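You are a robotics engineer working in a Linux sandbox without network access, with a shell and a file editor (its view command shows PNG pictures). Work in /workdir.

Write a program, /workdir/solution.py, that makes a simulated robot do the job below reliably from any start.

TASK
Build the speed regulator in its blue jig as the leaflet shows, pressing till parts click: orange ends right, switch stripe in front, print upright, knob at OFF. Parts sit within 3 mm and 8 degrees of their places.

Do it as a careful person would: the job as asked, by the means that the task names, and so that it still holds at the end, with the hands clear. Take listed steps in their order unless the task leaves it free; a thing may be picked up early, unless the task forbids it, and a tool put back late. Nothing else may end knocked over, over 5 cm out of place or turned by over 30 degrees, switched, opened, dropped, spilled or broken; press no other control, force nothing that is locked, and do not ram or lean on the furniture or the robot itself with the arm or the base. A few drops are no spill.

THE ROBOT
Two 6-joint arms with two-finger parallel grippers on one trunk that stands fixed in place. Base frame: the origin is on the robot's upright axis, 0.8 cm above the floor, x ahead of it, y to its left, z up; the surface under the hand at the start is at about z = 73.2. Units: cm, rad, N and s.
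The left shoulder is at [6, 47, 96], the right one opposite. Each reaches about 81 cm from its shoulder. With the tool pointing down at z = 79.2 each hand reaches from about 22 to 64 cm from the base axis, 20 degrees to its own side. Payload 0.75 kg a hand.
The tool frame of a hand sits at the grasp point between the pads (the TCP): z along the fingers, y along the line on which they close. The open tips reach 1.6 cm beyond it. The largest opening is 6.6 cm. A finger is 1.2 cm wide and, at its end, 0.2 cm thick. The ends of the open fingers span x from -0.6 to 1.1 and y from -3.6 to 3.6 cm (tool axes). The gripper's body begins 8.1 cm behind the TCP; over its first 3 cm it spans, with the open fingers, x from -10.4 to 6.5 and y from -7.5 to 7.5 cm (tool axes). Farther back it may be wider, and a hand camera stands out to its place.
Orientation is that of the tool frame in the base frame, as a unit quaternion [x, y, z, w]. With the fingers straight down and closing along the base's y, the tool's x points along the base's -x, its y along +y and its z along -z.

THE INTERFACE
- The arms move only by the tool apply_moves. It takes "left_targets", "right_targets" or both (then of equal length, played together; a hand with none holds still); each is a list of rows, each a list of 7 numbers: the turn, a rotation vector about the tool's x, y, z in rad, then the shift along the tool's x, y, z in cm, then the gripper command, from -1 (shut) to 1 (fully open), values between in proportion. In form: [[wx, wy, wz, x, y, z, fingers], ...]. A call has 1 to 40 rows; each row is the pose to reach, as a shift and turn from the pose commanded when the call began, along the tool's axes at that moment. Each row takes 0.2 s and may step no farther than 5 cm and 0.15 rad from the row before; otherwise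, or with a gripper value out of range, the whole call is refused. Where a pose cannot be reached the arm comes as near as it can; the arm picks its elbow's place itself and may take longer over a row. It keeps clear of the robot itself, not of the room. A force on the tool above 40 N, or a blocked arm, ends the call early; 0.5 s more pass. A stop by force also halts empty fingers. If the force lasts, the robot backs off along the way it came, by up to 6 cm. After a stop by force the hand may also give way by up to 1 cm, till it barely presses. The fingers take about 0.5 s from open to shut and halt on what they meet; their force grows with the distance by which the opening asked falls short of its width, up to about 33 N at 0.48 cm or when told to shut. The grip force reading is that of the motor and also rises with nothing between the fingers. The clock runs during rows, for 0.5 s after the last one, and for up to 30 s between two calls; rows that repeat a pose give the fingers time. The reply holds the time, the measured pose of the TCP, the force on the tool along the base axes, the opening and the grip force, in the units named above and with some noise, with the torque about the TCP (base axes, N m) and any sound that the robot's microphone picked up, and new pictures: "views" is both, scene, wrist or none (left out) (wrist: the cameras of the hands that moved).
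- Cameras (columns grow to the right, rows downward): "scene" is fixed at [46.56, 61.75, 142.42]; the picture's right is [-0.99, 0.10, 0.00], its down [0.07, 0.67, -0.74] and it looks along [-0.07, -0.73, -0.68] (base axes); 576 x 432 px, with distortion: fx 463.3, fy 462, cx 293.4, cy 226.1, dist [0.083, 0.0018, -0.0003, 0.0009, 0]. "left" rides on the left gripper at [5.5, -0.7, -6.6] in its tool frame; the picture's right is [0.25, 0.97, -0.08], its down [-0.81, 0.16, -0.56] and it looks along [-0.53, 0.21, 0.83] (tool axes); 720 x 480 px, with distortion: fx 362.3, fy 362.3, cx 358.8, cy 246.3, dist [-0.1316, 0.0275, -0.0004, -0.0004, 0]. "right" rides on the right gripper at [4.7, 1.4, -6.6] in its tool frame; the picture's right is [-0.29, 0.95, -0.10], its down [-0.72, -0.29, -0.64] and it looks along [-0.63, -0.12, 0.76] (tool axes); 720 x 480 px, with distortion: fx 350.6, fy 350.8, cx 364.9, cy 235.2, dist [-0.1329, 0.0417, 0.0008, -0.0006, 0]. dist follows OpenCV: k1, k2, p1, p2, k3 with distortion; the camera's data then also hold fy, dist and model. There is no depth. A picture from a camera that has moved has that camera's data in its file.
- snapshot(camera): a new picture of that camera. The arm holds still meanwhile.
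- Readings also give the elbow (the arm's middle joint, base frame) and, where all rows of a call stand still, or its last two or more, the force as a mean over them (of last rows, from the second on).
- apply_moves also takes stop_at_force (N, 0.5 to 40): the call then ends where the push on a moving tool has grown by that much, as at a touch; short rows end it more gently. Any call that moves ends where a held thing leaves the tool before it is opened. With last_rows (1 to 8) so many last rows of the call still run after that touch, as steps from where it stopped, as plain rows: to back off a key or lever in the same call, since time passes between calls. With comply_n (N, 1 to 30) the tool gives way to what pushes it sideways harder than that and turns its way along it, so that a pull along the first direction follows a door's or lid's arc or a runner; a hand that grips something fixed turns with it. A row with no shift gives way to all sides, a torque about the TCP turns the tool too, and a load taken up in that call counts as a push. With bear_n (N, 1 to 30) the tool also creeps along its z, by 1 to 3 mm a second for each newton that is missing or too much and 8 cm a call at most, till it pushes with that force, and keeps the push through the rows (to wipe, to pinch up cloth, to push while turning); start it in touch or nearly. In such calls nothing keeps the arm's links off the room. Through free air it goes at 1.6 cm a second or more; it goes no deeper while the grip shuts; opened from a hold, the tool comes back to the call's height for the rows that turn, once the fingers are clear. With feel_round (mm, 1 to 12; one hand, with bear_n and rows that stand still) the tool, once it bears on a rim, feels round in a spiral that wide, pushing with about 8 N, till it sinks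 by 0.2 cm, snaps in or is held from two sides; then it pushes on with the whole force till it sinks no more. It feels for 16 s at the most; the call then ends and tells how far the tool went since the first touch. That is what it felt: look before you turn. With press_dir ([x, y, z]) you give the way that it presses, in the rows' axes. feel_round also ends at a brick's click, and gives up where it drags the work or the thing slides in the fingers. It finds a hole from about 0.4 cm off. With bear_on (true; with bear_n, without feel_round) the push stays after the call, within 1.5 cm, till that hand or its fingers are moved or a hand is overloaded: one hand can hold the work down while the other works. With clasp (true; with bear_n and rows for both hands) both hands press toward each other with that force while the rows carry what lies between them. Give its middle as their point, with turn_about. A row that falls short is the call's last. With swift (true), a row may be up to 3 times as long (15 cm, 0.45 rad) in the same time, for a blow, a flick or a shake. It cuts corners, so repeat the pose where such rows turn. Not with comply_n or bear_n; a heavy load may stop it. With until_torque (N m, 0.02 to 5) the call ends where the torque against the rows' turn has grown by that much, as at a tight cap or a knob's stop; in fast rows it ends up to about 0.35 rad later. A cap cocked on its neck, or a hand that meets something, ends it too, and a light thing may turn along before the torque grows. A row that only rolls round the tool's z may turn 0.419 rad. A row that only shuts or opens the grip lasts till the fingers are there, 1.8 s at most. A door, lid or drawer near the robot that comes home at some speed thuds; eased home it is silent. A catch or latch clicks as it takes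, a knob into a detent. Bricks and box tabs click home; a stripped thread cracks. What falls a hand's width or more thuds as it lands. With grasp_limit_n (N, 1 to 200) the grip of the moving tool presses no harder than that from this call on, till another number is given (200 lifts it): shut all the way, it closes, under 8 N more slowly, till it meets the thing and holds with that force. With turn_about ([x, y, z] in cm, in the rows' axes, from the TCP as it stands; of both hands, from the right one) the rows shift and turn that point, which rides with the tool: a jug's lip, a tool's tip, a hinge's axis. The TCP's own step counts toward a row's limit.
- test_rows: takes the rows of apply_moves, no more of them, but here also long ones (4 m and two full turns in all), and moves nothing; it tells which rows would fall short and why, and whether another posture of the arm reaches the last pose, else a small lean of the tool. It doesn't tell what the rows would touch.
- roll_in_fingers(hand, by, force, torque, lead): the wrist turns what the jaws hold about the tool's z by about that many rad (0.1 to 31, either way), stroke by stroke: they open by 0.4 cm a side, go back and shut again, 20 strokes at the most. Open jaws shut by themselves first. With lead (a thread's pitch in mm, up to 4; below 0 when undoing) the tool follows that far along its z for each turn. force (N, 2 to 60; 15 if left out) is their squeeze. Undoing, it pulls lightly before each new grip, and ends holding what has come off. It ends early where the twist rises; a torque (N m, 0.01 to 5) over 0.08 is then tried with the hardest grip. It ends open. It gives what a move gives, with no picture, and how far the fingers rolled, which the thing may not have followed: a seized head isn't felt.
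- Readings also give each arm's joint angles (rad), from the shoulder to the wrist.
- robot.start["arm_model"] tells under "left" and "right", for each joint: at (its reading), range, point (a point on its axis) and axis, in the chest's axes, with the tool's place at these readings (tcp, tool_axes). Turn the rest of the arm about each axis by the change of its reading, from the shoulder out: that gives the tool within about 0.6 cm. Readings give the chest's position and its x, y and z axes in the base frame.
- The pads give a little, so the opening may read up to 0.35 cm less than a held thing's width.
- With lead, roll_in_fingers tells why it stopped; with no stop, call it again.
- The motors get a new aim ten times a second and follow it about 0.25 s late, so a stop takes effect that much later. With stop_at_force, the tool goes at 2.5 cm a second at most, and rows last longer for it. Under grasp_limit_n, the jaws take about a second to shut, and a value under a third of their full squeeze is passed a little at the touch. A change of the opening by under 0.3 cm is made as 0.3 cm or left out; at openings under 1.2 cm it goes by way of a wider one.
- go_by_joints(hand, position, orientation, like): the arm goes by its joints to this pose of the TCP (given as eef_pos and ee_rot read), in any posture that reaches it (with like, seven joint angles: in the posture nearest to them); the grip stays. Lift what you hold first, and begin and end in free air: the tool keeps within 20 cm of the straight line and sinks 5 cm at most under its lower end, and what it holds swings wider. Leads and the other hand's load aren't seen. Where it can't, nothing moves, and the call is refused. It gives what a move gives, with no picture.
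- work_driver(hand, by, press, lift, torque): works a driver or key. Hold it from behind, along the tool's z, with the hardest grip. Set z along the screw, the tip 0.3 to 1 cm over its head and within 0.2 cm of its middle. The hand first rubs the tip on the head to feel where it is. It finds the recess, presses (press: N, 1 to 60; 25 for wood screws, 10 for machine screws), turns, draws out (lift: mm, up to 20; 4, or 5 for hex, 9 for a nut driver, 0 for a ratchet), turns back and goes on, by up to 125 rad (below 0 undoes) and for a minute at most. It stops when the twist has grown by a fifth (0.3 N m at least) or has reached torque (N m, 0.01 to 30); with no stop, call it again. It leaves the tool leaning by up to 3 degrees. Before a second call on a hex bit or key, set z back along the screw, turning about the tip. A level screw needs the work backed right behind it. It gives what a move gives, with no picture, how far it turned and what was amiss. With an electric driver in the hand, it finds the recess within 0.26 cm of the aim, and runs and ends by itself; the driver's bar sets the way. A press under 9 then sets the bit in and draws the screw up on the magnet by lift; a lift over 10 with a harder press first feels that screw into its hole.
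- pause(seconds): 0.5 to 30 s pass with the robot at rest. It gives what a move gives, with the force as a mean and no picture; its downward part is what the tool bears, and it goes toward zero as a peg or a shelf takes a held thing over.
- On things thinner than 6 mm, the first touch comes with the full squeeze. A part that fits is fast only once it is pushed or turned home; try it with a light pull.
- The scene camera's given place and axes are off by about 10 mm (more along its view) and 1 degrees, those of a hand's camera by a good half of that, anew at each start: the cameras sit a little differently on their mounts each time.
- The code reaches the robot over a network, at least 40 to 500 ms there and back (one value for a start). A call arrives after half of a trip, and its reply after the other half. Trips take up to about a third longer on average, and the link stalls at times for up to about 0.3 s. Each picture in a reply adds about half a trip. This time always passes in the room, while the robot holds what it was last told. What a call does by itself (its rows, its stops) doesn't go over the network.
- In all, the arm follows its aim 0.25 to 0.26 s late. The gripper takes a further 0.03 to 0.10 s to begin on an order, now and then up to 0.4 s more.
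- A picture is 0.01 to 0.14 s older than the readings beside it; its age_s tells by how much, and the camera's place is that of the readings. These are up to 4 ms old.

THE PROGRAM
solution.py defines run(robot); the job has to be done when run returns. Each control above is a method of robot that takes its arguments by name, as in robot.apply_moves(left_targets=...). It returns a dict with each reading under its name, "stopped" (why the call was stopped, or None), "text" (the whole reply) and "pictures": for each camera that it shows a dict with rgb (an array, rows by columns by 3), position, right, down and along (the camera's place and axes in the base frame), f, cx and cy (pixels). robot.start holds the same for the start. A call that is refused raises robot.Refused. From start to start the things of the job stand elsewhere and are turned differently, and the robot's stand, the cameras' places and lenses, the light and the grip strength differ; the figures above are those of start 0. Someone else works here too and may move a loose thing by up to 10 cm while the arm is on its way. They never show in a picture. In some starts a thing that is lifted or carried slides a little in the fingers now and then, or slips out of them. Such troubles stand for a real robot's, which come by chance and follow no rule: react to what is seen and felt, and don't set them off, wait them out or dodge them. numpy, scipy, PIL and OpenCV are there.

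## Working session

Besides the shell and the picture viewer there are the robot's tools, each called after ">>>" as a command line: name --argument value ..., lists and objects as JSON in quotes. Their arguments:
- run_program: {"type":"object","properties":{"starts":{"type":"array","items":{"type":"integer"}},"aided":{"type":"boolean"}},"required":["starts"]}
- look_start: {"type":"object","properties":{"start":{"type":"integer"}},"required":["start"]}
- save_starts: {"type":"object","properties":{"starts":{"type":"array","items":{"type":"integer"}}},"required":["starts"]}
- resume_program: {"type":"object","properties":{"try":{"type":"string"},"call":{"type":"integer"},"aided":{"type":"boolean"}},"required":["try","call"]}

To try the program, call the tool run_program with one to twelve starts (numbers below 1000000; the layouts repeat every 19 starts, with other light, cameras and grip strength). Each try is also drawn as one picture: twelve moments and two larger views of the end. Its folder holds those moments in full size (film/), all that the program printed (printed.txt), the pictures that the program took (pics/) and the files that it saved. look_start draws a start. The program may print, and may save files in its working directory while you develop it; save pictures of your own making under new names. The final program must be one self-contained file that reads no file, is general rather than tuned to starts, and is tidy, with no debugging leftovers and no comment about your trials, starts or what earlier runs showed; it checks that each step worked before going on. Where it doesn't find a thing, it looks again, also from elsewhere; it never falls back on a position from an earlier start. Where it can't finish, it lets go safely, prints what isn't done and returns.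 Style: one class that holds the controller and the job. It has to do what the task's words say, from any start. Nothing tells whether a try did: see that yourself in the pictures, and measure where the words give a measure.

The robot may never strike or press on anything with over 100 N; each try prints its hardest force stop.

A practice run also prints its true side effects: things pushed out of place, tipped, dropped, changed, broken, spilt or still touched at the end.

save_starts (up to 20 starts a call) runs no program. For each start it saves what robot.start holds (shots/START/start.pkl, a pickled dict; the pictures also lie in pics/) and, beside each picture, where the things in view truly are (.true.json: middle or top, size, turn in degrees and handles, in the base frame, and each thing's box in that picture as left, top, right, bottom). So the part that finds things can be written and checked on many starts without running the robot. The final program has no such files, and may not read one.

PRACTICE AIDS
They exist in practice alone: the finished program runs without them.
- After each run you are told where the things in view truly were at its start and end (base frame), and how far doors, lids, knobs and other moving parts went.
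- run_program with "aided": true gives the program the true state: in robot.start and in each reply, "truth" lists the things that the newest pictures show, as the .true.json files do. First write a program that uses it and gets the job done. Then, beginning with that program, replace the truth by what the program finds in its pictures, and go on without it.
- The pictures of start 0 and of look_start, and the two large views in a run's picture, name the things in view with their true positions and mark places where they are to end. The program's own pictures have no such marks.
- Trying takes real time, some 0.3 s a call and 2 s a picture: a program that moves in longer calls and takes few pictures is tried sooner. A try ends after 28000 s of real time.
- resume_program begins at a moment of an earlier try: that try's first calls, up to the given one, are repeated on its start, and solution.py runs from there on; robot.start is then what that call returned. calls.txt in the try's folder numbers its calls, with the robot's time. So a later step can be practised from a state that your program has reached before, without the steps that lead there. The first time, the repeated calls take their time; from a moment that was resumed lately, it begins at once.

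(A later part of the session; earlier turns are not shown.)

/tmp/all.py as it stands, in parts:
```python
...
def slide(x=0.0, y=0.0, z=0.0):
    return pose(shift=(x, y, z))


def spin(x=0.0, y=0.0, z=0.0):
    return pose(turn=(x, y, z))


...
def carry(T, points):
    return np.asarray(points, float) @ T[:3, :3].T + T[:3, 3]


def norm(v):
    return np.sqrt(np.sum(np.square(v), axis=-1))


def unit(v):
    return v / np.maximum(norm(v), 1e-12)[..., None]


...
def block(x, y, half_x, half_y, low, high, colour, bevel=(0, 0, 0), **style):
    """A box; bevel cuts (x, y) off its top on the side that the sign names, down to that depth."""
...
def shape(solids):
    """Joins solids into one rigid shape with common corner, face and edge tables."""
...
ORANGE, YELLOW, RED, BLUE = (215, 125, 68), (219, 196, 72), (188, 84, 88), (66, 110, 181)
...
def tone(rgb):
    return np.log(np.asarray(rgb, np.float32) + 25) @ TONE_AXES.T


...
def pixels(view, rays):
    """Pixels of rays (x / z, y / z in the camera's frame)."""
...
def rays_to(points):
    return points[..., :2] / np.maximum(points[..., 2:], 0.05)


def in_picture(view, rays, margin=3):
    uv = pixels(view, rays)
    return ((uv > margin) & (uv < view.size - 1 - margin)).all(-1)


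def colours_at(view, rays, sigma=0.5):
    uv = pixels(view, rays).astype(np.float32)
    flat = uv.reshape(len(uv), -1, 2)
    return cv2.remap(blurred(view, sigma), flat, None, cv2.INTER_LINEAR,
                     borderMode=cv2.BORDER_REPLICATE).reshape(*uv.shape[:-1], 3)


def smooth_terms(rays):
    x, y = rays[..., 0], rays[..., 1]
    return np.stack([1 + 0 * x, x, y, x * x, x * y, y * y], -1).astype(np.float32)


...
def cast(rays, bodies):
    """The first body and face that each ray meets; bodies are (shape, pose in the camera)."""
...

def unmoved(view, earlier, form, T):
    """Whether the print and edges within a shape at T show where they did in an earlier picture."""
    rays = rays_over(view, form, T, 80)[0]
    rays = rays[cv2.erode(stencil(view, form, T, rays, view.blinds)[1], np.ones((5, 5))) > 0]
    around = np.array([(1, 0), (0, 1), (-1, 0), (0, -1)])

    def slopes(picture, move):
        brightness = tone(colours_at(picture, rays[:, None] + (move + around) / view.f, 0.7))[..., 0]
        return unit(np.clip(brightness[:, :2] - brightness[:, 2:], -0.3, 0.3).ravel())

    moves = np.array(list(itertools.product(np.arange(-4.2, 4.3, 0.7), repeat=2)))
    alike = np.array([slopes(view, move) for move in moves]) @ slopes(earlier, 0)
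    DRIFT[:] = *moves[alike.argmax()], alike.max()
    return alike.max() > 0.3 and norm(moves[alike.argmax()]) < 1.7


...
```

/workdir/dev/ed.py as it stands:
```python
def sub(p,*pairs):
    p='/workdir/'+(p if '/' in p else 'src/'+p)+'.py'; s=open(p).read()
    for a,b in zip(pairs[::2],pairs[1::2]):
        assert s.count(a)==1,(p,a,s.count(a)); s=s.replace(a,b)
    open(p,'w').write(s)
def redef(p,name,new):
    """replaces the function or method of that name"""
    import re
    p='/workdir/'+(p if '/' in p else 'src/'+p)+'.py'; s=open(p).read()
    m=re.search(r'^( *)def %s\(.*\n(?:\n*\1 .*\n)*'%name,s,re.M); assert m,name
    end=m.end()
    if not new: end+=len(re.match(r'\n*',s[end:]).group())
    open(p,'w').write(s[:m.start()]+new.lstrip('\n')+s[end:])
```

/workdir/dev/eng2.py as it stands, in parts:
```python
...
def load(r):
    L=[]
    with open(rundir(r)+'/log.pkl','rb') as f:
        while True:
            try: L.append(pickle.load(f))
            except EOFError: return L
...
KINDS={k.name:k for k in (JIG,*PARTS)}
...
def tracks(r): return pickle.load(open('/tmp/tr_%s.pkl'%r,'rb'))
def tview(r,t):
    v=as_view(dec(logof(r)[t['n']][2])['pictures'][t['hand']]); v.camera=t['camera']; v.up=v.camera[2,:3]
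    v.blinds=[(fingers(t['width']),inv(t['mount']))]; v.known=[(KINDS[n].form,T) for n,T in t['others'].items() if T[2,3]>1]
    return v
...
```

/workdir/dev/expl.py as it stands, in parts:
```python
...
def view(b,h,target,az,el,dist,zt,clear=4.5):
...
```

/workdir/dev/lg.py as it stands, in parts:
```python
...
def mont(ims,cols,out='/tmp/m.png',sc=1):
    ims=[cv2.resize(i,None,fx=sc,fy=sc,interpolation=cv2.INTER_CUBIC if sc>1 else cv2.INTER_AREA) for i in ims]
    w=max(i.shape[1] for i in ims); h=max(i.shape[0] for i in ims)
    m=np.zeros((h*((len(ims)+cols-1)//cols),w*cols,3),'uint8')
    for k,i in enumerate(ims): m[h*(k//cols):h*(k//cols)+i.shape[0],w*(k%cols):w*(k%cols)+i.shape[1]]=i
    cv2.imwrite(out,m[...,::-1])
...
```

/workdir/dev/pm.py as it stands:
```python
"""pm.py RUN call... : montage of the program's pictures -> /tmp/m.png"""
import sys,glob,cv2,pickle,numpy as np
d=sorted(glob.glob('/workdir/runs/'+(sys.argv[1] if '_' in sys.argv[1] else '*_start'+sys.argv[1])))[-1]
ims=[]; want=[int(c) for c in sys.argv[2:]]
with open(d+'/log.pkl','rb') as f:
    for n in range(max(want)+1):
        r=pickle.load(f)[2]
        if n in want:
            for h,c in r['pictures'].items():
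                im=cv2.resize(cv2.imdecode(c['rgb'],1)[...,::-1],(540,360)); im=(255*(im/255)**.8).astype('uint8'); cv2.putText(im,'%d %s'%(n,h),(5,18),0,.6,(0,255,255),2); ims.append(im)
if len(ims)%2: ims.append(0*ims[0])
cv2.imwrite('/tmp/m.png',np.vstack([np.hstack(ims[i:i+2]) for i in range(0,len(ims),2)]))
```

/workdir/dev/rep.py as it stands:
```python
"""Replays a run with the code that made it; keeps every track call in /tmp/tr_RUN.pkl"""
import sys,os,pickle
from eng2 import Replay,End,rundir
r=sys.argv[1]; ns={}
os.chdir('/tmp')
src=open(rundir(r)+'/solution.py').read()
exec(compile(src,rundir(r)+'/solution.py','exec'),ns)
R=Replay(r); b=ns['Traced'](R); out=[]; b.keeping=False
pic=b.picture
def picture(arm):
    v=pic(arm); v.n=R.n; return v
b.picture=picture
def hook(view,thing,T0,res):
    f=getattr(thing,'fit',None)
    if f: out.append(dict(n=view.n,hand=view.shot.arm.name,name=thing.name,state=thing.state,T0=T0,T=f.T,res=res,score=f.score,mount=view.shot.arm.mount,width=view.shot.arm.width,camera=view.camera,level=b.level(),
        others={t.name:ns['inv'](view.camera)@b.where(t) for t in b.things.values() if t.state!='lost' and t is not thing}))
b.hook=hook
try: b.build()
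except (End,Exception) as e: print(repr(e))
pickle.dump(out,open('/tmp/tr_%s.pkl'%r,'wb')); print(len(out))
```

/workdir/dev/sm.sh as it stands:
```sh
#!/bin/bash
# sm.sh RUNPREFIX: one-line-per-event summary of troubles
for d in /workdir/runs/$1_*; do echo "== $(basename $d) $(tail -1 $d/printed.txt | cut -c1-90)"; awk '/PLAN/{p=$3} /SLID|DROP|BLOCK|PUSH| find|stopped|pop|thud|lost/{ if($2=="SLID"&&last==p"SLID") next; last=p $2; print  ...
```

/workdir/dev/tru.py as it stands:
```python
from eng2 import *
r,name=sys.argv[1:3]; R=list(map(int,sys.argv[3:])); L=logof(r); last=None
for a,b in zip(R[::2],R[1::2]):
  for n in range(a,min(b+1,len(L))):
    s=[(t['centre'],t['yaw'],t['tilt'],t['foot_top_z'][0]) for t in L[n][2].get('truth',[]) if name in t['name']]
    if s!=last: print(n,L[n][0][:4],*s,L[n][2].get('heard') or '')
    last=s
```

>>> run_program --starts '[200,201,202,203,204,205,206,207,208,209,210,211]' --aided true

```text
start 200: the program ran to its end; ended at 650 s after 339 calls; force stops 0; side effects: none; picture: runs/024_start200/film.png
truly, at the start (base frame, cm): regulator backplate middle [40.5, 19.0, 74.7], turned -53.0 degrees; circuit board middle [57.2, 27.5, 76.0], turned -87.0 degrees; yellow capacitor middle [46.6, -4.5, 74.7], turned -60.0 degrees; red capacitor middle [46.6, -18.9, 74.8], turned 89.0 degrees; blue capacitor middle [45.8, -12.9, 74.9], turned 116.0 degrees; rotary switch middle [43.9, -28.0, 75.9], turned -73.0 degrees; regulator cover middle [57.3, -13.5, 75.1], turned -67.0 degrees; regulator knob middle [69.1, -17.6, 74.8], turned -57.0 degrees
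truly, at the end (base frame, cm): regulator backplate middle [51.4, 7.2, 75.7], turned -87.0 degrees; regulator cover middle [51.4, 7.2, 77.2], turned -86.0 degrees; regulator knob middle [51.5, 7.2, 79.5], turned -86.0 degrees
real 637 cpu 64 clicks 6

start 201: the program crashed; ended at 362 s after 177 calls; force stops 0; side effects: none; picture: runs/024_start201/film.png
truly, at the start (base frame, cm): regulator backplate middle [43.3, 11.3, 75.7], turned -69.0 degrees; circuit board middle [60.2, 22.9, 77.0], turned -91.0 degrees; yellow capacitor middle [35.3, 1.3, 75.6], turned -67.0 degrees; red capacitor middle [57.6, -30.0, 75.7], turned 59.0 degrees; blue capacitor middle [48.0, -21.2, 75.8], turned -75.0 degrees; rotary switch middle [42.7, -23.2, 76.9], turned -58.0 degrees; regulator cover middle [61.2, -13.6, 76.1], turned -105.0 degrees; regulator knob middle [51.9, -19.1, 75.7], turned -145.0 degrees
truly, at the end (base frame, cm): regulator backplate middle [53.0, 3.0, 76.7], turned -91.0 degrees; circuit board middle [53.0, 2.9, 77.5], turned -90.0 degrees; yellow capacitor middle [53.0, 6.6, 77.6], turned 89.0 degrees; red capacitor middle [36.3, -0.6, 75.3], turned -147.0 degrees; blue capacitor middle [48.0, -21.2, 75.8], turned -75.0 degrees; rotary switch middle [42.7, -23.2, 76.9], turned -58.0 degrees; regulator cover middle [61.2, -13.6, 76.1], turned -105.0 degrees; regulator knob middle [51.9, -19.1, 75.7], turned -145.0 degrees; regulator leaflet middle [85.0, -7.4, 88.2], turned -76.0 degrees
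real 386 cpu 43 clicks 1
Traceback (most recent call last):
  File "solution.py", line 1778, in run
    try: b.build()
         ~~~~~~~^^
  File "solution.py", line 1687, in build
    self.assemble(part)
    ~~~~~~~~~~~~~^^^^^^
  File "solution.py", line 1662, in assemble
    self.hunt(part)
    ~~~~~~~~~^^^^^^
  File "solution.py", line 1375, in hunt
    raise RuntimeError(f"the {thing.name} is nowhere to be seen")
RuntimeError: the red capacitor is nowhere to be seen

start 202: the program ran to its end; ended at 580 s after 289 calls; force stops 0; side effects: none; picture: runs/024_start202/film.png
truly, at the start (base frame, cm): regulator backplate middle [62.0, 15.5, 75.5], turned -116.0 degrees; circuit board middle [64.6, -18.9, 74.4], turned -108.0 degrees; yellow capacitor middle [45.2, -23.1, 74.2], turned -107.0 degrees; red capacitor middle [38.9, -17.6, 74.3], turned 111.0 degrees; blue capacitor middle [52.1, -18.0, 74.4], turned 115.0 degrees; rotary switch middle [46.2, -31.5, 75.5], turned -105.0 degrees; regulator cover middle [49.2, 16.7, 74.7], turned -107.0 degrees; regulator knob middle [57.6, -37.5, 74.3], turned -99.0 degrees
truly, at the end (base frame, cm): regulator backplate middle [52.6, -5.0, 75.3], turned -100.0 degrees; circuit board middle [52.6, -5.0, 76.1], turned -101.0 degrees; yellow capacitor middle [53.3, -1.3, 76.1], turned 79.0 degrees; regulator cover middle [52.6, -5.0, 76.8], turned -100.0 degrees; regulator knob middle [52.6, -5.0, 79.0], turned -102.0 degrees
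real 585 cpu 58 clicks 6

start 203: the program ran to its end; ended at 561 s after 292 calls; force stops 0; side effects: none; picture: runs/024_start203/film.png
truly, at the start (base frame, cm): regulator backplate middle [59.7, 22.8, 76.4], turned -85.0 degrees; circuit board middle [54.8, -21.4, 75.4], turned 101.0 degrees; yellow capacitor middle [35.8, -0.1, 75.3], turned -80.0 degrees; red capacitor middle [37.2, -24.1, 75.4], turned -124.0 degrees; blue capacitor middle [38.9, -6.9, 75.5], turned -130.0 degrees; rotary switch middle [47.6, -25.7, 76.5], turned -108.0 degrees; regulator cover middle [44.2, 22.4, 75.7], turned 82.0 degrees; regulator knob middle [42.3, -30.3, 75.4], turned -115.0 degrees
truly, at the end (base frame, cm): regulator backplate middle [51.6, 1.5, 76.3], turned -96.0 degrees; rotary switch middle [51.6, 1.5, 78.4], turned -96.0 degrees; regulator cover middle [51.6, 1.5, 77.8], turned -96.0 degrees; regulator knob middle [51.6, 1.5, 80.1], turned -97.0 degrees
real 573 cpu 54 clicks 6

start 204: the program ran to its end; ended at 701 s after 368 calls; force stops 0; side effects: none; picture: runs/024_start204/film.png
truly, at the start (base frame, cm): regulator backplate middle [66.0, 11.3, 76.9], turned 61.0 degrees; circuit board middle [55.8, 17.8, 75.8], turned 123.0 degrees; yellow capacitor middle [37.7, -10.6, 75.7], turned -65.0 degrees; red capacitor middle [58.6, -35.1, 75.8], turned -66.0 degrees; blue capacitor middle [44.9, -12.8, 75.9], turned -77.0 degrees; rotary switch middle [51.4, -22.3, 76.9], turned -57.0 degrees; regulator cover middle [59.5, -24.4, 76.1], turned -102.0 degrees; regulator knob middle [34.8, -21.9, 75.8], turned -58.0 degrees
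truly, at the end (base frame, cm): regulator backplate middle [55.0, -4.7, 76.7], turned -101.0 degrees; circuit board middle [55.1, -4.7, 77.5], turned -101.0 degrees; yellow capacitor middle [55.8, -1.1, 77.6], turned 79.0 degrees; red capacitor middle [55.5, -2.5, 77.7], turned -101.0 degrees; blue capacitor middle [54.6, -6.9, 77.8], turned -101.0 degrees; rotary switch middle [55.1, -4.7, 78.8], turned -101.0 degrees; regulator cover middle [55.0, -4.7, 78.2], turned -101.0 degrees; regulator knob middle [55.1, -4.7, 80.5], turned -102.0 degrees
real 716 cpu 73 clicks 6

start 205: the program ran to its end; ended at 844 s after 374 calls; force stops 0; side effects: none; picture: runs/024_start205/film.png
truly, at the start (base frame, cm): regulator backplate middle [55.2, -30.2, 75.4], turned 98.0 degrees; circuit board middle [63.2, 13.0, 76.7], turned -101.0 degrees; yellow capacitor middle [31.4, -4.8, 75.4], turned -120.0 degrees; red capacitor middle [38.4, -18.9, 75.5], turned -109.0 degrees; blue capacitor middle [48.0, -30.9, 75.6], turned 78.0 degrees; rotary switch middle [37.8, -31.4, 76.6], turned -121.0 degrees; regulator cover middle [41.0, 5.4, 75.8], turned 90.0 degrees; regulator knob middle [38.6, -24.9, 75.5], turned -120.0 degrees; regulator leaflet middle [81.1, -19.5, 87.9], turned -103.0 degrees
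truly, at the end (base frame, cm): regulator backplate middle [52.5, -5.3, 76.4], turned -101.0 degrees; regulator cover middle [52.5, -5.3, 77.9], turned -101.0 degrees; regulator knob middle [52.5, -5.3, 80.2], turned -102.0 degrees
real 801 cpu 72 clicks 6

start 206: the program ran to its end; ended at 557 s after 255 calls; force stops 0; side effects: none; picture: runs/024_start206/film.png
truly, at the start (base frame, cm): regulator backplate middle [50.1, -27.0, 75.4], turned -101.0 degrees; circuit board middle [63.4, 11.9, 76.5], turned -111.0 degrees; yellow capacitor middle [43.7, -8.3, 75.4], turned -95.0 degrees; red capacitor middle [44.5, -35.3, 75.5], turned 81.0 degrees; blue capacitor middle [57.2, -29.6, 75.6], turned -94.0 degrees; rotary switch middle [33.8, -36.7, 76.6], turned -138.0 degrees; regulator cover middle [47.3, 8.6, 75.8], turned -136.0 degrees; regulator knob middle [37.5, -10.5, 75.5], turned -82.0 degrees
truly, at the end (base frame, cm): regulator backplate middle [52.1, -7.2, 76.4], turned -104.0 degrees; circuit board middle [52.1, -7.2, 77.2], turned -104.0 degrees; regulator cover middle [52.1, -7.2, 77.9], turned -104.0 degrees; regulator knob middle [52.1, -7.2, 80.2], turned -102.0 degrees
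real 559 cpu 54 clicks 6

start 207: the program ran to its end; ended at 791 s after 338 calls; force stops 0; side effects: none; picture: runs/024_start207/film.png
truly, at the start (base frame, cm): regulator backplate middle [57.8, 29.4, 75.5], turned 82.0 degrees; circuit board middle [64.4, -5.6, 74.4], turned 68.0 degrees; yellow capacitor middle [44.2, -7.3, 74.2], turned -123.0 degrees; red capacitor middle [60.3, -14.2, 74.3], turned 75.0 degrees; blue capacitor middle [59.2, -24.6, 74.4], turned 97.0 degrees; rotary switch middle [41.2, -21.2, 75.5], turned -65.0 degrees; regulator cover middle [38.1, 25.2, 74.7], turned -72.0 degrees; regulator knob middle [36.6, 1.5, 74.3], turned -77.0 degrees
truly, at the end (base frame, cm): regulator backplate middle [54.0, 8.4, 75.3], turned -85.0 degrees; regulator cover middle [54.0, 8.4, 76.8], turned -85.0 degrees; regulator knob middle [54.0, 8.4, 79.0], turned -87.0 degrees
real 710 cpu 61 clicks 6

start 208: the program ran to its end; ended at 728 s after 360 calls; force stops 0; side effects: none; picture: runs/024_start208/film.png
truly, at the start (base frame, cm): regulator backplate middle [58.3, 27.1, 75.4], turned 102.0 degrees; circuit board middle [63.2, -14.0, 74.3], turned -104.0 degrees; yellow capacitor middle [36.4, -1.2, 74.2], turned 116.0 degrees; red capacitor middle [44.9, -9.1, 74.3], turned 94.0 degrees; blue capacitor middle [51.5, -22.7, 74.4], turned -80.0 degrees; rotary switch middle [45.5, -25.1, 75.4], turned -102.0 degrees; regulator cover middle [41.1, 15.2, 74.6], turned 72.0 degrees; regulator knob middle [59.1, -25.0, 74.3], turned -113.0 degrees
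truly, at the end (base frame, cm): regulator backplate middle [52.6, 6.5, 75.2], turned -90.0 degrees; regulator cover middle [52.6, 6.5, 76.7], turned -90.0 degrees; regulator knob middle [52.6, 6.5, 79.0], turned -91.0 degrees
real 694 cpu 70 clicks 6

start 209: the program ran to its end; ended at 706 s after 339 calls; force stops 0; side effects: none; picture: runs/024_start209/film.png
truly, at the start (base frame, cm): regulator backplate middle [60.2, 21.3, 75.2], turned 80.0 degrees; circuit board middle [56.5, -15.7, 74.1], turned -116.0 degrees; yellow capacitor middle [34.0, -6.1, 74.0], turned -88.0 degrees; red capacitor middle [38.5, -13.0, 74.1], turned 60.0 degrees; blue capacitor middle [46.4, -32.3, 74.2], turned -65.0 degrees; rotary switch middle [37.7, -20.7, 75.2], turned -95.0 degrees; regulator cover middle [40.8, 21.1, 74.4], turned 73.0 degrees; regulator knob middle [48.1, -9.9, 74.1], turned -79.0 degrees
truly, at the end (base frame, cm): regulator backplate middle [51.9, 3.1, 75.0], turned -94.0 degrees; rotary switch middle [51.9, 3.0, 77.1], turned -94.0 degrees; regulator cover middle [51.9, 3.1, 76.5], turned -94.0 degrees; regulator knob middle [51.9, 3.0, 78.8], turned -95.0 degrees
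real 652 cpu 58 clicks 6

start 210: the program ran to its end; ended at 689 s after 368 calls; force stops 0; side effects: none; picture: runs/024_start210/film.png
truly, at the start (base frame, cm): regulator backplate middle [41.4, 36.6, 75.4], turned -94.0 degrees; circuit board middle [53.1, 34.5, 76.7], turned -86.0 degrees; yellow capacitor middle [46.0, -1.6, 75.3], turned -95.0 degrees; red capacitor middle [60.1, -13.2, 75.4], turned 111.0 degrees; blue capacitor middle [44.4, -7.1, 75.5], turned 98.0 degrees; rotary switch middle [56.4, -16.6, 76.6], turned -32.0 degrees; regulator cover middle [55.2, -4.0, 75.8], turned -92.0 degrees; regulator knob middle [37.7, -4.3, 75.4], turned -75.0 degrees
truly, at the end (base frame, cm): regulator backplate middle [51.3, 13.0, 76.4], turned -80.0 degrees; regulator cover middle [51.3, 13.0, 77.9], turned -80.0 degrees; regulator knob middle [51.4, 13.0, 80.1], turned -78.0 degrees
real 679 cpu 73 clicks 6

start 211: the program ran to its end; ended at 632 s after 321 calls; force stops 0; side effects: none; picture: runs/024_start211/film.png
truly, at the start (base frame, cm): regulator backplate middle [52.5, 37.6, 75.0], turned 93.0 degrees; circuit board middle [58.8, -1.4, 73.9], turned -72.0 degrees; yellow capacitor middle [37.2, 3.6, 73.8], turned 73.0 degrees; red capacitor middle [42.5, 10.0, 73.9], turned 119.0 degrees; blue capacitor middle [57.3, -11.1, 74.0], turned -65.0 degrees; rotary switch middle [52.9, -15.5, 75.0], turned -104.0 degrees; regulator cover middle [36.4, 28.5, 74.2], turned 60.0 degrees; regulator knob middle [65.0, -18.2, 73.9], turned -88.0 degrees; regulator leaflet middle [76.6, 28.2, 86.3], turned -79.0 degrees
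truly, at the end (base frame, cm): regulator backplate middle [51.8, 16.3, 74.8], turned -76.0 degrees; regulator cover middle [51.8, 16.3, 76.3], turned -76.0 degrees; regulator knob middle [51.8, 16.3, 78.6], turned -76.0 degrees
real 633 cpu 66 clicks 6
```

```bash
cd /workdir; dev/sm.sh 024 9
```

```text
== 024_start200 real 637 cpu 64 clicks 6
red: 102  find red capacitor True ('[-.0 -.0 99.3][40.52 -24.32 -.00]', 1)
== 024_start201 RuntimeError: the red capacitor is nowhere to be seen
red: 116   SLID 0.62 [-.3 -1.0 -.3][-.02 .00 -.18] -> [.1 .1 -.0][-.08 .01 -.04] [1.4 -4.2 .3]
red: 134    !! stopped in row 12 (left hand): the held thing left the tool; the commanded pose is now the measured one {} w 0.0
red: 134   DROPPED red capacitor
red: 136  find red capacitor False 
red: 138  find red capacitor False 
red: 141  find red capacitor False 
red: 144  find red capacitor False 
red: 147  find red capacitor False 
red: 150  find red capacitor False 
== 024_start202 real 585 cpu 58 clicks 6
board: 86    !! stopped in row 10 (right hand): the held thing left the tool; the commanded pose is now the measured one {} w 0.0
board: 86   DROPPED board
board: 88  find board True ('[.0 .0 -88.6][58.77 -15.42 -.00]', 1)
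== 024_start203 real 573 cpu 54 clicks 6
backplate: 27  find backplate True ('[.0 .0 -82.9][52.46 22.05 -.00]', 1)
blue: 172   SLID 0.16 [-.2 .2 -.1][-.03 .00 -.02] -> [.0 .0 .0][.00 .00 .00] 
== 024_start204 real 716 cpu 73 clicks 6
backplate: 31   SLID 0.13 [1.3 -.8 .5][.07 -.01 -.13] -> [.0 .0 .0][.00 .00 .00] 
blue: 188   SLID 0.63 [.8 .6 .6][.12 .00 -.40] -> [.2 .3 -.0][-.12 .01 -.10] [2.8 2.1 .2]
knob: 296   SLID 0.75 [-.1 -.2 2.4][-.02 .00 -.12] -> [-.0 -.0 2.3][-.04 .02 -.01] [-1.4 -1.4 .9]
knob: 325   SLID 0.77 [.3 .4 4.9][-.11 .05 -.35] -> [.4 .5 4.8][-.15 .11 -.03] [-1.4 -4.2 .5]
== 024_start205 real 801 cpu 72 clicks 6
yellow: 112   SLID 0.22 [-.0 -.1 .1][-.02 .02 -.02] -> [.0 .0 .0][.00 .00 .00] 
switch: 212   SLID 0.47 [-.1 .4 .2][-.04 .01 -.17] -> [.1 .4 .0][-.06 .02 -.02] [.7 -4.2 .7]
knob: 336   SLID 0.67 [-.8 .2 2.6][.02 -.04 -.51] -> [-.1 -.1 2.5][-.01 .08 -.05] [.0 -4.2 .4]
== 024_start206 real 559 cpu 54 clicks 6
board: 57   descend x3 BLOCKED [.10 -.15 .46]
== 024_start207 real 710 cpu 61 clicks 6
== 024_start208 real 694 cpu 70 clicks 6
backplate: 33    !! stopped in row 34 (left hand): the held thing left the tool; the commanded pose is now the measured one {} w 0.0
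backplate: 33   DROPPED backplate
backplate: 35  find backplate True ('[-.0 .0 -89.9][52.29 7.03 1.18]', 1)
board: 50    !! stopped in row 8 (right hand): the held thing left the tool; the commanded pose is now the measured one {} w 0.0
board: 50   descend x1 BLOCKED [.02 .11 .18]
board: 50   DROPPED board
board: 52  find board True ('[2.3 4.8 -61.1][31.20 -8.31 .56]', 1)
board: 64    !! stopped in row 5 (left hand): the held thing left the tool; the commanded pose is now the measured one {} w 0.0
board: 64   DROPPED board
== 024_start209 real 652 cpu 58 clicks 6
blue: 204  find blue capacitor False 
blue: 207  find blue capacitor True ('[-.0 .0 -.3][28.47 2.68 -.00]', 1)
== 024_start210 real 679 cpu 73 clicks 6
yellow: 81  find yellow capacitor True ('[.0 -.0 85.2][45.60 -1.64 -.00]', 1)
yellow: 109 PUSH yellow capacitor left lean 5
red: 155   SLID 0.37 [.5 -8.5 .1][.16 -.02 -.35] -> [-.1 -.5 .0][-.10 -.01 -.04] [-.7 .7 .2]
switch: 248   SLID 0.48 [-.0 -.7 -.1][-.05 -.00 .02] -> [-.0 -.3 -.0][-.03 -.00 -.01] [.0 -2.8 .7]
cover: 308  find cover True ('[.0 -.0 -54.6][39.06 12.73 .00]', 1)
== 024_start211 real 633 cpu 66 clicks 6
board: 55  find board True ('[.0 -.0 -76.2][52.68 -5.96 .00]', 1)
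```

```bash
cd /workdir && t(){ echo "== $1"; awk -v a=$2 -v b=$3 '$1>=a&&$1<=b' runs/024_start$1/trace.txt | grep -v '\.track\|\.find' | cut -c1-135; }; t 208 33 70; t 210 76 84; t 210 96 122; t 209 198 208; t 206 52 60; t 204 26 38
```

```text
== 208
33    !! stopped in row 34 (left hand): the held thing left the tool; the commanded pose is now the measured one {} w 0.0
33   DROPPED backplate
35  find backplate True ('[-.0 .0 -89.9][52.29 7.03 1.18]', 1)
35 PLAN board [-.0 -.0 -103.7][63.10 -13.36 .00] right cost 6.7 w 2.2 lean 20 stop [.0 .0 -30.0][31.94 -7.50 73.47]
37 PLAN board [-.0 -.0 -103.7][63.10 -13.36 .00] right cost 6.8 w 1.0 lean 16 stop [.0 .0 -60.0][31.94 -10.00 73.47]
40   track board True 0.77 0.70 0.94 [-.6 -.3 .2][.04 .06 .00]
42   track board True 0.77 0.80 0.79 [-.3 -.0 .1][.01 -.02 .02]
43   descend x1  [-.08 -.04 -.22]
44     nudge tipz 1.04 [-.05 -.01 -.08] F [-2 -3 1] w 2.41
45     grip tipz 1.06  F [-7 -4 2] w 0.86
46   load 0.76 [-.4 .5 .1][-.01 -.01 .03] -> [-.3 .4 .1][-.01 -.01 .03] 
49   load 0.72 [.1 .2 -.1][-.00 .01 -.00] -> [.1 .1 -.1][-.00 .01 .00] 
50    !! stopped in row 8 (right hand): the held thing left the tool; the commanded pose is now the measured one {} w 0.0
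50   descend x1 BLOCKED [.02 .11 .18]
50   DROPPED board
52  find board True ('[2.3 4.8 -61.1][31.20 -8.31 .56]', 1)
52 PLAN board [2.3 4.8 -61.1][31.20 -8.31 .56] left cost 3.7 w 2.2 lean 20 seat
56   track board True 0.78 0.78 1.00 [-.2 -5.0 -.4][.16 .05 -.39]
58   track board True 0.76 0.79 1.00 [-.4 .0 .1][.06 .01 .05]
59   descend x1  [.09 -.02 -.02]
60     nudge tipz 0.77 [-.01 -.04 -.40] F [-2 4 2] w 3.6
61     grip tipz 0.78  F [-3 6 1] w 2.09
62   load 0.81 [-.2 .2 .8][-.01 -.05 -.00] -> [-.1 .2 .7][-.00 -.05 .01] 
64    !! stopped in row 5 (left hand): the held thing left the tool; the commanded pose is now the measured one {} w 0.0
64   DROPPED board
67  find board True ('[2.6 5.1 -62.9][31.49 -9.07 .56]', 1)
67 PLAN board [2.6 5.1 -62.9][31.49 -9.07 .56] left cost 4.6 w 2.2 lean -20 seat
70   track board True 0.67 0.73 0.64 [.4 -5.3 -.4][.14 .03 -.59]
== 210
76     grip [.1 -.3 .0][.14 .07 -.03]  F [-1 1 0] w 3.09
79   track board True 0.76 0.42 0.97 [-.1 .3 .5][-.01 -.13 .18]
79  CHECK board None False [.0 -.0 .6][.08 .01 .04]
79 PLAN yellow capacitor [-.0 -.0 85.2][45.64 -1.33 -.00] left cost 2.1 w 2.0 lean 12 seat
81   track jig None 0.42 0.26 0.47 [.5 -.6 -.7][.24 .10 -.14]
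81   track backpl True 0.43 0.54 0.40 [.1 -.4 -.7][.21 .15 -.18]
81   track board True 0.56 0.39 0.85 [.1 .4 .2][.44 .13 -.09]
81   track yellow None 0.19 0.56 1.00 [-.1 -.0 .1][-.10 -.06 -.04]
81  find yellow capacitor True ('[.0 -.0 85.2][45.60 -1.64 -.00]', 1)
81 PLAN yellow capacitor [.0 -.0 85.2][45.60 -1.64 -.00] left cost 3.0 w 2.0 lean -16 seat
83   track yellow True 0.88 0.88 1.00 [.0 .2 -.2][.17 .03 -.18]
== 210
96   load [.0 .0 .7]
97     nudge [.0 -.3 -.0][.01 -.00 .24] [.01 -.01 -.54] F [1 -1 2] w 1.89
98     nudge [-.2 -.1 -.0][-.09 -.06 .11] [.07 -.09 -.13] F [-0 1 6] w 1.89
104   press False 14/-.03 18/-.04 23/-.07 24/-.08 28/-.09 32/-.10 [-.2 .0 .1][-.08 -.14 .01] [1 -2 32]
106     grip [.0 .1 .1][-.03 -.11 .16]  F [2 -0 -0] w 2.88
109   track board True 0.70 0.26 0.78 [-.1 -.1 -.8][-.12 -.13 .09]
109   track yellow True 0.47 0.56 0.95 [-.5 2.0 .8][.11 .19 .14]
109  CHECK yellow capacitor None False [-.7 .6 .8][-.04 -.01 .01]
109 PUSH yellow capacitor left lean 5
111   track board True 0.72 0.23 0.72 [.3 .0 -.6][-.07 -.10 .03]
111   track yellow True 0.73 0.64 0.98 [-.7 .2 -.3][.07 .02 .05]
112     grip tip[-.21 -.11 3.64]  F [-7 4 0] w 0.0
115   descend x3  [-.02 -.09 .15]
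116     nudge tip[-.33 -.30 1.91] [.01 .11 -.47] F [-1 0 2] w 0.0
117     nudge tip[-.28 -.25 1.68] [.06 -.05 -.23] F [-1 0 3] w 0.0
118    !! None {'heard': 'snap'} w 0.0
118   press True 13/-.14 tip[-.26 -.20 1.54] [3 -1 13]
122   track yellow True 0.62 0.64 0.98 [.3 .3 -.1][.04 .01 .01]
122  CHECK yellow capacitor None True [-.8 1.1 .8][.01 -.01 .09]
122 PLAN red capacitor [.0 .0 110.8][59.76 -13.04 -.00] right cost 4.4 w 0.9 lean 12 stop [.0 .0 -60.0][28.10 -2.50 74.51]
== 209
198     grip z 0.21  F [-0 0 0] w 2.49
199 PLAN blue capacitor [.5 .3 -180.0][28.32 2.68 .00] left cost 4.6 w 2.0 lean 32 seat
202   track blue c True 0.75 0.26 1.00 [1.5 -.1 -.3][-.18 .07 -.22]
204   track blue c False 0.68 0.11 1.00 [.7 -.2 .2][.02 -.02 -.11]
204  find blue capacitor False 
207  find blue capacitor True ('[-.0 .0 -.3][28.47 2.68 -.00]', 1)
207 PLAN blue capacitor [-.0 .0 -.3][28.47 2.68 -.00] left cost 5.8 w 2.0 lean 32 seat
== 206
52   track jig True 0.65 0.60 0.13 [.3 .2 .5][-.65 .86 -.07]
52   track board True 0.66 0.55 0.78 [-.1 -.9 .7][-.11 -.08 -.17]
54   track jig True 0.79 0.82 0.05 [-.0 .4 .0][.04 -.21 .05]
54   track board True 0.70 0.68 0.67 [-.2 -.2 .5][.28 -.12 -.24]
57   descend x3 BLOCKED [.10 -.15 .46]
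58 PLAN board [6.6 4.8 -109.6][62.89 12.87 1.01] left cost 6.9 w 1.0 lean -28 stop [.0 .0 -120.0][34.44 .00 74.65]
60   track jig True 0.81 0.75 0.23 [-.2 -.3 .0][.25 -.23 .17]
60   track board True 0.69 0.62 1.00 [-.1 .1 .3][-.08 -.09 -.02]
== 204
27   track backpl True 0.76 0.87 0.68 [-.1 -.1 -.0][-.02 .03 .01]
28   descend x1  [-.10 .02 -.23]
29     nudge tipz 1.83 [-.13 -.04 -.35] F [-6 6 1] w 1.99
30     grip tipz 1.82  F [-5 3 3] w 0.23
31   SLID 0.13 [1.3 -.8 .5][.07 -.01 -.13] -> [.0 .0 .0][.00 .00 .00] 
35   load 0.50 [6.9 -1.7 -1.1][-.08 .15 -.60] -> [6.9 -1.5 -1.1][-.07 .15 -.60] 
36   descend x1  [.07 .18 .03]
37   load 0.70 [-.8 -2.2 .5][-.02 -.05 -.03] -> [-.8 -2.1 .4][-.01 -.05 -.05] 
38     nudge z 0.46 [.02 -.02 -.29] F [-4 4 2] w 0.15
```

```bash
cd /workdir && python3 dev/pm.py 024_start206 52 54 && cp /tmp/m.png /tmp/m1.png && python3 dev/pm.py 024_start209 202 204 && cp /tmp/m.png /tmp/m2.png && python3 dev/pm.py 024_start204 27 31 && python3 -c "
import cv2,numpy as np
cv2.imwrite('/tmp/m.png',np.vstack([cv2.imread('/tmp/m%s.png'%k) for k in ('1','2','')]))"; grep -E '^(4[0-9]|5[0-9]|6[0-9]) ' runs/024_start206/trace.txt | cut -c1-130 | sed -n '8,40p'; cd dev; python3 tru.py 024_start206 board 50 62
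```

```text
52   track jig True 0.65 0.60 0.13 [.3 .2 .5][-.65 .86 -.07]
52   .track backpl True 0.71 0.77 0.06 [.3 -.1 .2][-.02 .05 .10]
52   track board True 0.66 0.55 0.78 [-.1 -.9 .7][-.11 -.08 -.17]
54   track jig True 0.79 0.82 0.05 [-.0 .4 .0][.04 -.21 .05]
54   track board True 0.70 0.68 0.67 [-.2 -.2 .5][.28 -.12 -.24]
57   descend x3 BLOCKED [.10 -.15 .46]
58 PLAN board [6.6 4.8 -109.6][62.89 12.87 1.01] left cost 6.9 w 1.0 lean -28 stop [.0 .0 -120.0][34.44 .00 74.65]
60   track jig True 0.81 0.75 0.23 [-.2 -.3 .0][.25 -.23 .17]
60   track board True 0.69 0.62 1.00 [-.1 .1 .3][-.08 -.09 -.02]
62   track board True 0.67 0.68 1.00 [.0 -.0 .3][.08 .02 -.03]
63   descend x1  [.10 .07 -.04]
64     nudge tipz 1.69 [-.03 -.05 -.23] F [-6 5 1] w 2.41
65     grip tipz 1.73  F [-5 4 3] w 0.88
66   load 0.64 [-.3 .1 .1][-.01 -.06 -.04] -> [-.3 .0 .1][-.00 -.06 -.03] 
69   load 0.72 [.0 .1 -.0][.00 -.00 -.00] -> [.0 .0 -.0][.00 -.00 -.00] 
50 appl ([63.4, 11.9, 76.5], -111.0, 7, 75.0) 
```

View /tmp/m.png

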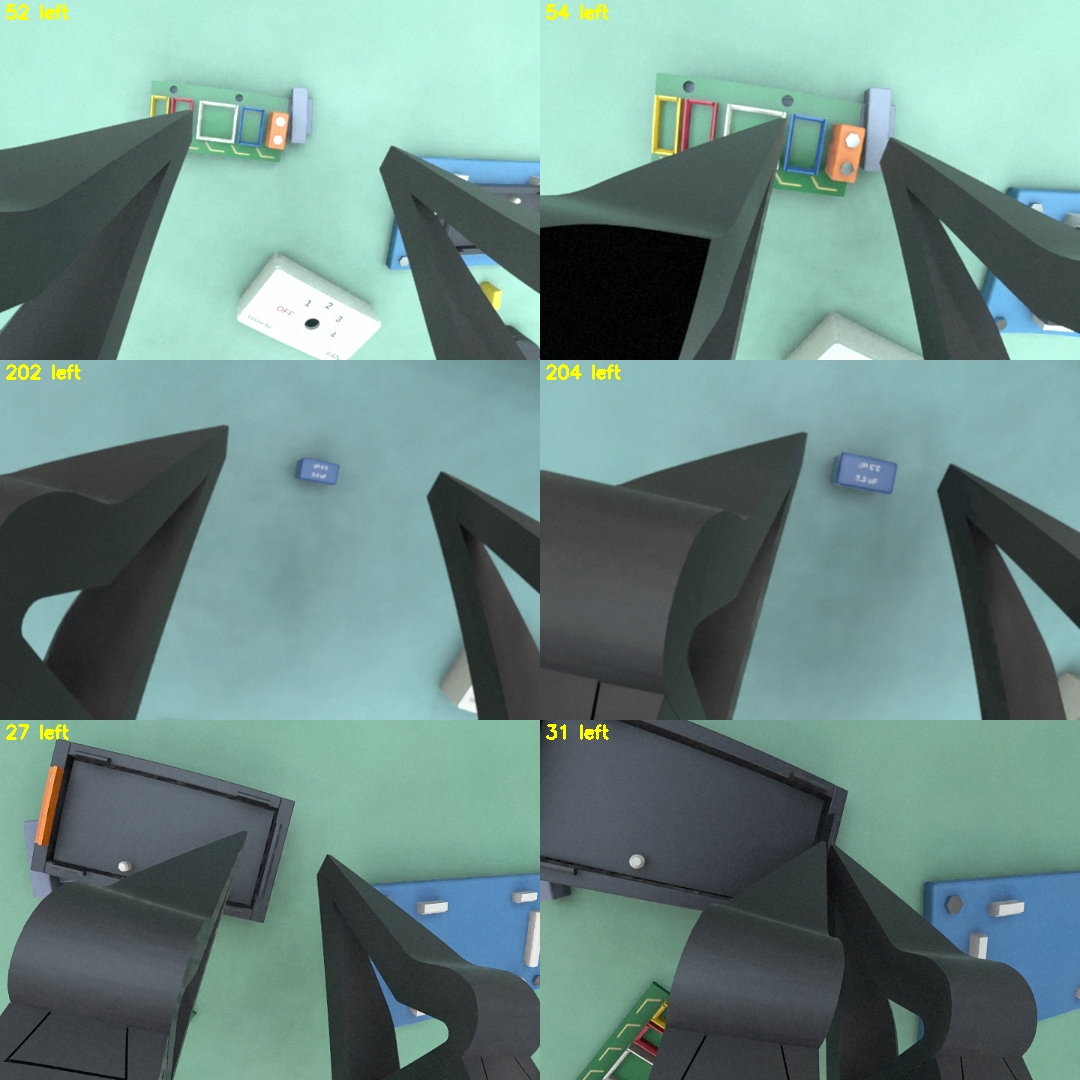

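```bash
cd /workdir/dev && export OMP_NUM_THREADS=1 OPENBLAS_NUM_THREADS=1; time (ls ../runs | grep '^02[34]_' | xargs -P2 -I{} sh -c 'python3 rep.py {} | tr "\n" " "'); awk '$1>=22&&$1<=27' ../runs/024_start204/trace.txt | grep -v '\.find\|\.track' | cut -c1-150
```

```text
RuntimeError('the board does not go into its place') 93 186 247 268 RuntimeError('the red capacitor is nowhere to be seen') 99 199 185 183 253 236 180 196 212 187 249 208 22   marks knob 1.08 turned
22   marks switch 0.59 turned
22 survey level 74.96 jig [-.0 -.0 -101.3][55.28 -4.90 74.96] leaflet [81.14 -19.75 -1.69]
22 PLAN backplate [.1 .0 61.3][66.31 11.15 1.21] left cost 9.5 w 0.6 lean 32 stop [.0 .0 -90.0][32.91 7.50 74.96]
25   track backpl True 0.75 0.87 0.71 [-.5 -.1 -.0][-.05 .02 .02]
27   track backpl True 0.76 0.87 0.68 [-.1 -.1 -.0][-.02 .03 .01]
real	7m27.500s
user	14m12.765s
sys	0m10.031s
```

```bash
cd /workdir && export OMP_NUM_THREADS=1 OPENBLAS_NUM_THREADS=1; cat > /tmp/e.py <<'EOF'
import sys; sys.path.append('/workdir/dev')
from ed import *
sub('f_find','''def unmoved(''','''def print_on_top(view, part, T, others):
    """Whether the top of a part at T bears print: from 1 (plainly) over 0 (not in sight) to -1 (plainly not)."""
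    ticks = np.linspace(-0.33, 0.33, 15)
    points = carry(T, np.stack(np.meshgrid(ticks, ticks, [1.0]), -1).reshape(-1, 3) * part.size)
    rays = rays_to(points)
    if not (in_picture(view, rays) & (cast(rays, [(part.form, T), *others])[0] == 0)).all():
        return 0.0
    rgb = colours_at(view, rays, 0.7)
    brightness = cv2.GaussianBlur(tone(rgb)[:, 0].reshape(15, 15), (0, 0), 0.5).ravel()
    terms = smooth_terms(rays - rays.mean(0))[:, :3]
    contrast = np.std(brightness - terms @ np.linalg.lstsq(terms, brightness, rcond=None)[0])
    facing = -T[:3, 2] @ unit(points.mean(0))
    return contrast, facing, view.f[0] / norm(points.mean(0)) * part.size[0]


def unmoved(''')
EOF
python3 /tmp/e.py; cat > dev/pr.py <<'EOF'
from eng2 import *
out=[]
for r in sorted(os.listdir('../runs')):
    if r[:3] not in('023','024'): continue
    for t in tracks(r):
        if t['state']=='loose' and t['res'] and ('cap' in t['name'] or t['name']=='knob'):
            v=tview(r,t); p=KINDS[t['name']]
            for k in range(4) if 'cap' in t['name'] else [0]:
                size=p.size[[0,2,1]] if k%2 else p.size
                q=Record(size=size,form=shape([block(0,0,size[0]/2,size[1]/2,0,size[2],RED)])) if k else p
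                T=t['T']@slide(z=p.size[2]/2)@spin(x=k*np.pi/2)@slide(z=-size[2]/2)
                c=print_on_top(v,q,T,v.blinds+v.known)
                if c and c[1]>0.15: out.append((t['name'],k>0,r,t['n'],*c))
            if 'cap' in t['name']:
              for s in (1,-1):
                size=np.array([p.size[0],2,p.size[0]]); q=Record(size=size,form=shape([block(0,0,size[0]/2,1,0,size[2],RED)]))
                c=print_on_top(v,q,t['T']@slide(z=p.size[2]/2)@spin(y=s*np.pi/2)@slide(z=-size[2]/2),v.blinds+v.known)
                if c and c[1]>0.15: out.append((t['name'],True,r,t['n'],*c))
pickle.dump(out,open('/tmp/pr.pkl','wb'))
for n in sorted({o[0] for o in out}):
    for blank in (0,1):
        for lo,hi in((.15,.3),(.3,.5),(.5,.75),(.75,1.1)):
            c=np.array([o[4] for o in out if o[0]==n and o[1]==blank and lo<=o[5]<hi])
            if len(c): print(n[:6],'blank' if blank else 'print',lo,len(c),np.percentile(c,[0,10,50,90,100]))
EOF
cd dev; python3 pr.py
```

```text
blue c print 0.3 2 [0.141 0.142 0.149 0.156 0.157]
blue c print 0.5 20 [0.08  0.087 0.104 0.156 0.166]
blue c print 0.75 93 [0.073 0.09  0.112 0.149 0.189]
blue c blank 0.15 50 [0.006 0.007 0.012 0.026 0.039]
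blue c blank 0.3 46 [0.004 0.008 0.016 0.032 0.051]
blue c blank 0.5 33 [0.007 0.009 0.011 0.031 0.057]
blue c blank 0.75 1 [0.01 0.01 0.01 0.01 0.01]
knob print 0.5 5 [0.183 0.184 0.185 0.216 0.229]
knob print 0.75 90 [0.162 0.173 0.202 0.224 0.246]
red ca print 0.3 1 [0.058 0.058 0.058 0.058 0.058]
red ca print 0.5 18 [0.083 0.096 0.108 0.122 0.158]
red ca print 0.75 113 [0.084 0.093 0.13  0.17  0.22 ]
red ca blank 0.15 47 [0.008 0.01  0.019 0.031 0.045]
red ca blank 0.3 59 [0.005 0.008 0.015 0.038 0.052]
red ca blank 0.5 29 [0.008 0.01  0.022 0.051 0.062]
red ca blank 0.75 2 [0.022 0.023 0.03  0.037 0.038]
yellow print 0.5 4 [0.029 0.031 0.037 0.041 0.043]
yellow print 0.75 119 [0.009 0.027 0.039 0.063 0.15 ]
yellow blank 0.15 61 [0.008 0.011 0.023 0.038 0.051]
yellow blank 0.3 56 [0.007 0.009 0.015 0.039 0.051]
yellow blank 0.5 15 [0.005 0.008 0.017 0.046 0.054]
```

```bash
cd /workdir/dev && export OMP_NUM_THREADS=1 OPENBLAS_NUM_THREADS=1; cat > /tmp/v.py <<'EOF'
import sys; sys.path.append('/workdir/dev')
from eng2 import *
out=pickle.load(open('/tmp/pr.pkl','rb'))
y=sorted([o for o in out if o[0][0]=='y' and not o[1]],key=lambda o:o[4]); b=sorted([o for o in out if o[1] and o[5]>.4],key=lambda o:-o[4])
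ims=[]
for o in y[:12:2]+y[-2:]+b[:16:2]:
    t=[t for t in tracks(o[2]) if t['n']==o[3] and t['name']==o[0]][0]; v=tview(o[2],t); c=pixels(v,rays_to(carry(t['T'],(0,0,.8))))
    im=cv2.resize(cv2.getRectSubPix(v.rgb,(80,80),tuple(map(float,c.round()))),None,fx=2,fy=2,interpolation=cv2.INTER_CUBIC).clip(0,255).astype('uint8'); cv2.putText(im,'%.3f %.2f'%o[4:6],(2,12),0,.4,(0,0,0)); ims.append(im)
mont(ims,8)
EOF
python3 /tmp/v.py
```

```text
(no output)
```

View /tmp/m.png

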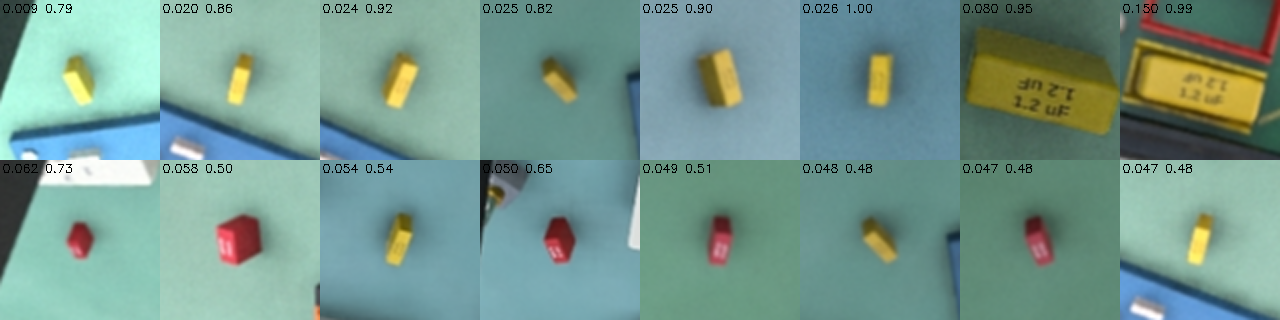

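```bash
cd /workdir && export OMP_NUM_THREADS=1 OPENBLAS_NUM_THREADS=1; cat > /tmp/e.py <<'EOF'
import sys; sys.path.append('/workdir/dev')
from ed import *
redef('f_find','print_on_top','''
def print_on_top(view, part, T, others):
    """Whether the top of a part at T bears print: from 1 (plainly) over 0 (not in sight) to -1 (plainly not)."""
    ticks = np.linspace(-0.33, 0.33, 17)
    points = carry(T, np.stack(np.meshgrid(ticks, ticks, [1.0]), -1).reshape(-1, 3) * part.size)
    rays = rays_to(points)
    if not (in_picture(view, rays) & (cast(rays, [(part.form, T), *others])[0] == 0)).all():
        return 0.0
    green = np.log(colours_at(view, rays, 0.7)[:, 1] + 25).reshape(17, 17)
    contrast = np.abs(green - cv2.GaussianBlur(green, (7, 7), 2))[3:-3, 3:-3].mean()
    facing = -T[:3, 2] @ unit(points.mean(0))
    return contrast, facing, norm(points.mean(0))
''')
EOF
python3 /tmp/e.py; cd dev; sed -i 's/for lo,hi in((.15,.3),(.3,.5),(.5,.75),(.75,1.1)):/for lo,hi,a,b in((.2,.4,0,13),(.4,1.1,0,13),(.4,1.1,13,19)):/; s/and lo<=o\[5\]<hi/and lo<=o[5]<hi and a<o[6]<b/; s/,lo,len(c)/,lo,b,len(c)/' pr.py; python3 pr.py
```

```text
blue c print 0.4 13 28 [0.068 0.081 0.101 0.113 0.128]
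blue c print 0.4 19 29 [0.058 0.06  0.08  0.096 0.105]
blue c blank 0.2 13 10 [0.003 0.004 0.006 0.01  0.011]
blue c blank 0.4 13 7 [0.007 0.007 0.009 0.01  0.011]
blue c blank 0.4 19 7 [0.005 0.005 0.007 0.009 0.009]
knob print 0.4 13 29 [0.081 0.094 0.104 0.117 0.119]
knob print 0.4 19 27 [0.076 0.083 0.094 0.104 0.109]
red ca print 0.4 13 35 [0.096 0.112 0.148 0.175 0.223]
red ca print 0.4 19 35 [0.067 0.078 0.1   0.136 0.162]
red ca blank 0.2 13 12 [0.005 0.005 0.009 0.013 0.016]
red ca blank 0.4 13 3 [0.009 0.009 0.009 0.016 0.017]
red ca blank 0.4 19 4 [0.006 0.007 0.007 0.011 0.013]
yellow print 0.4 13 26 [0.042 0.048 0.062 0.072 0.094]
yellow print 0.4 19 24 [0.027 0.029 0.039 0.054 0.072]
yellow blank 0.2 13 7 [0.005 0.005 0.007 0.01  0.013]
yellow blank 0.4 13 3 [0.005 0.005 0.005 0.005 0.006]
yellow blank 0.4 19 1 [0.004 0.004 0.004 0.004 0.004]
```

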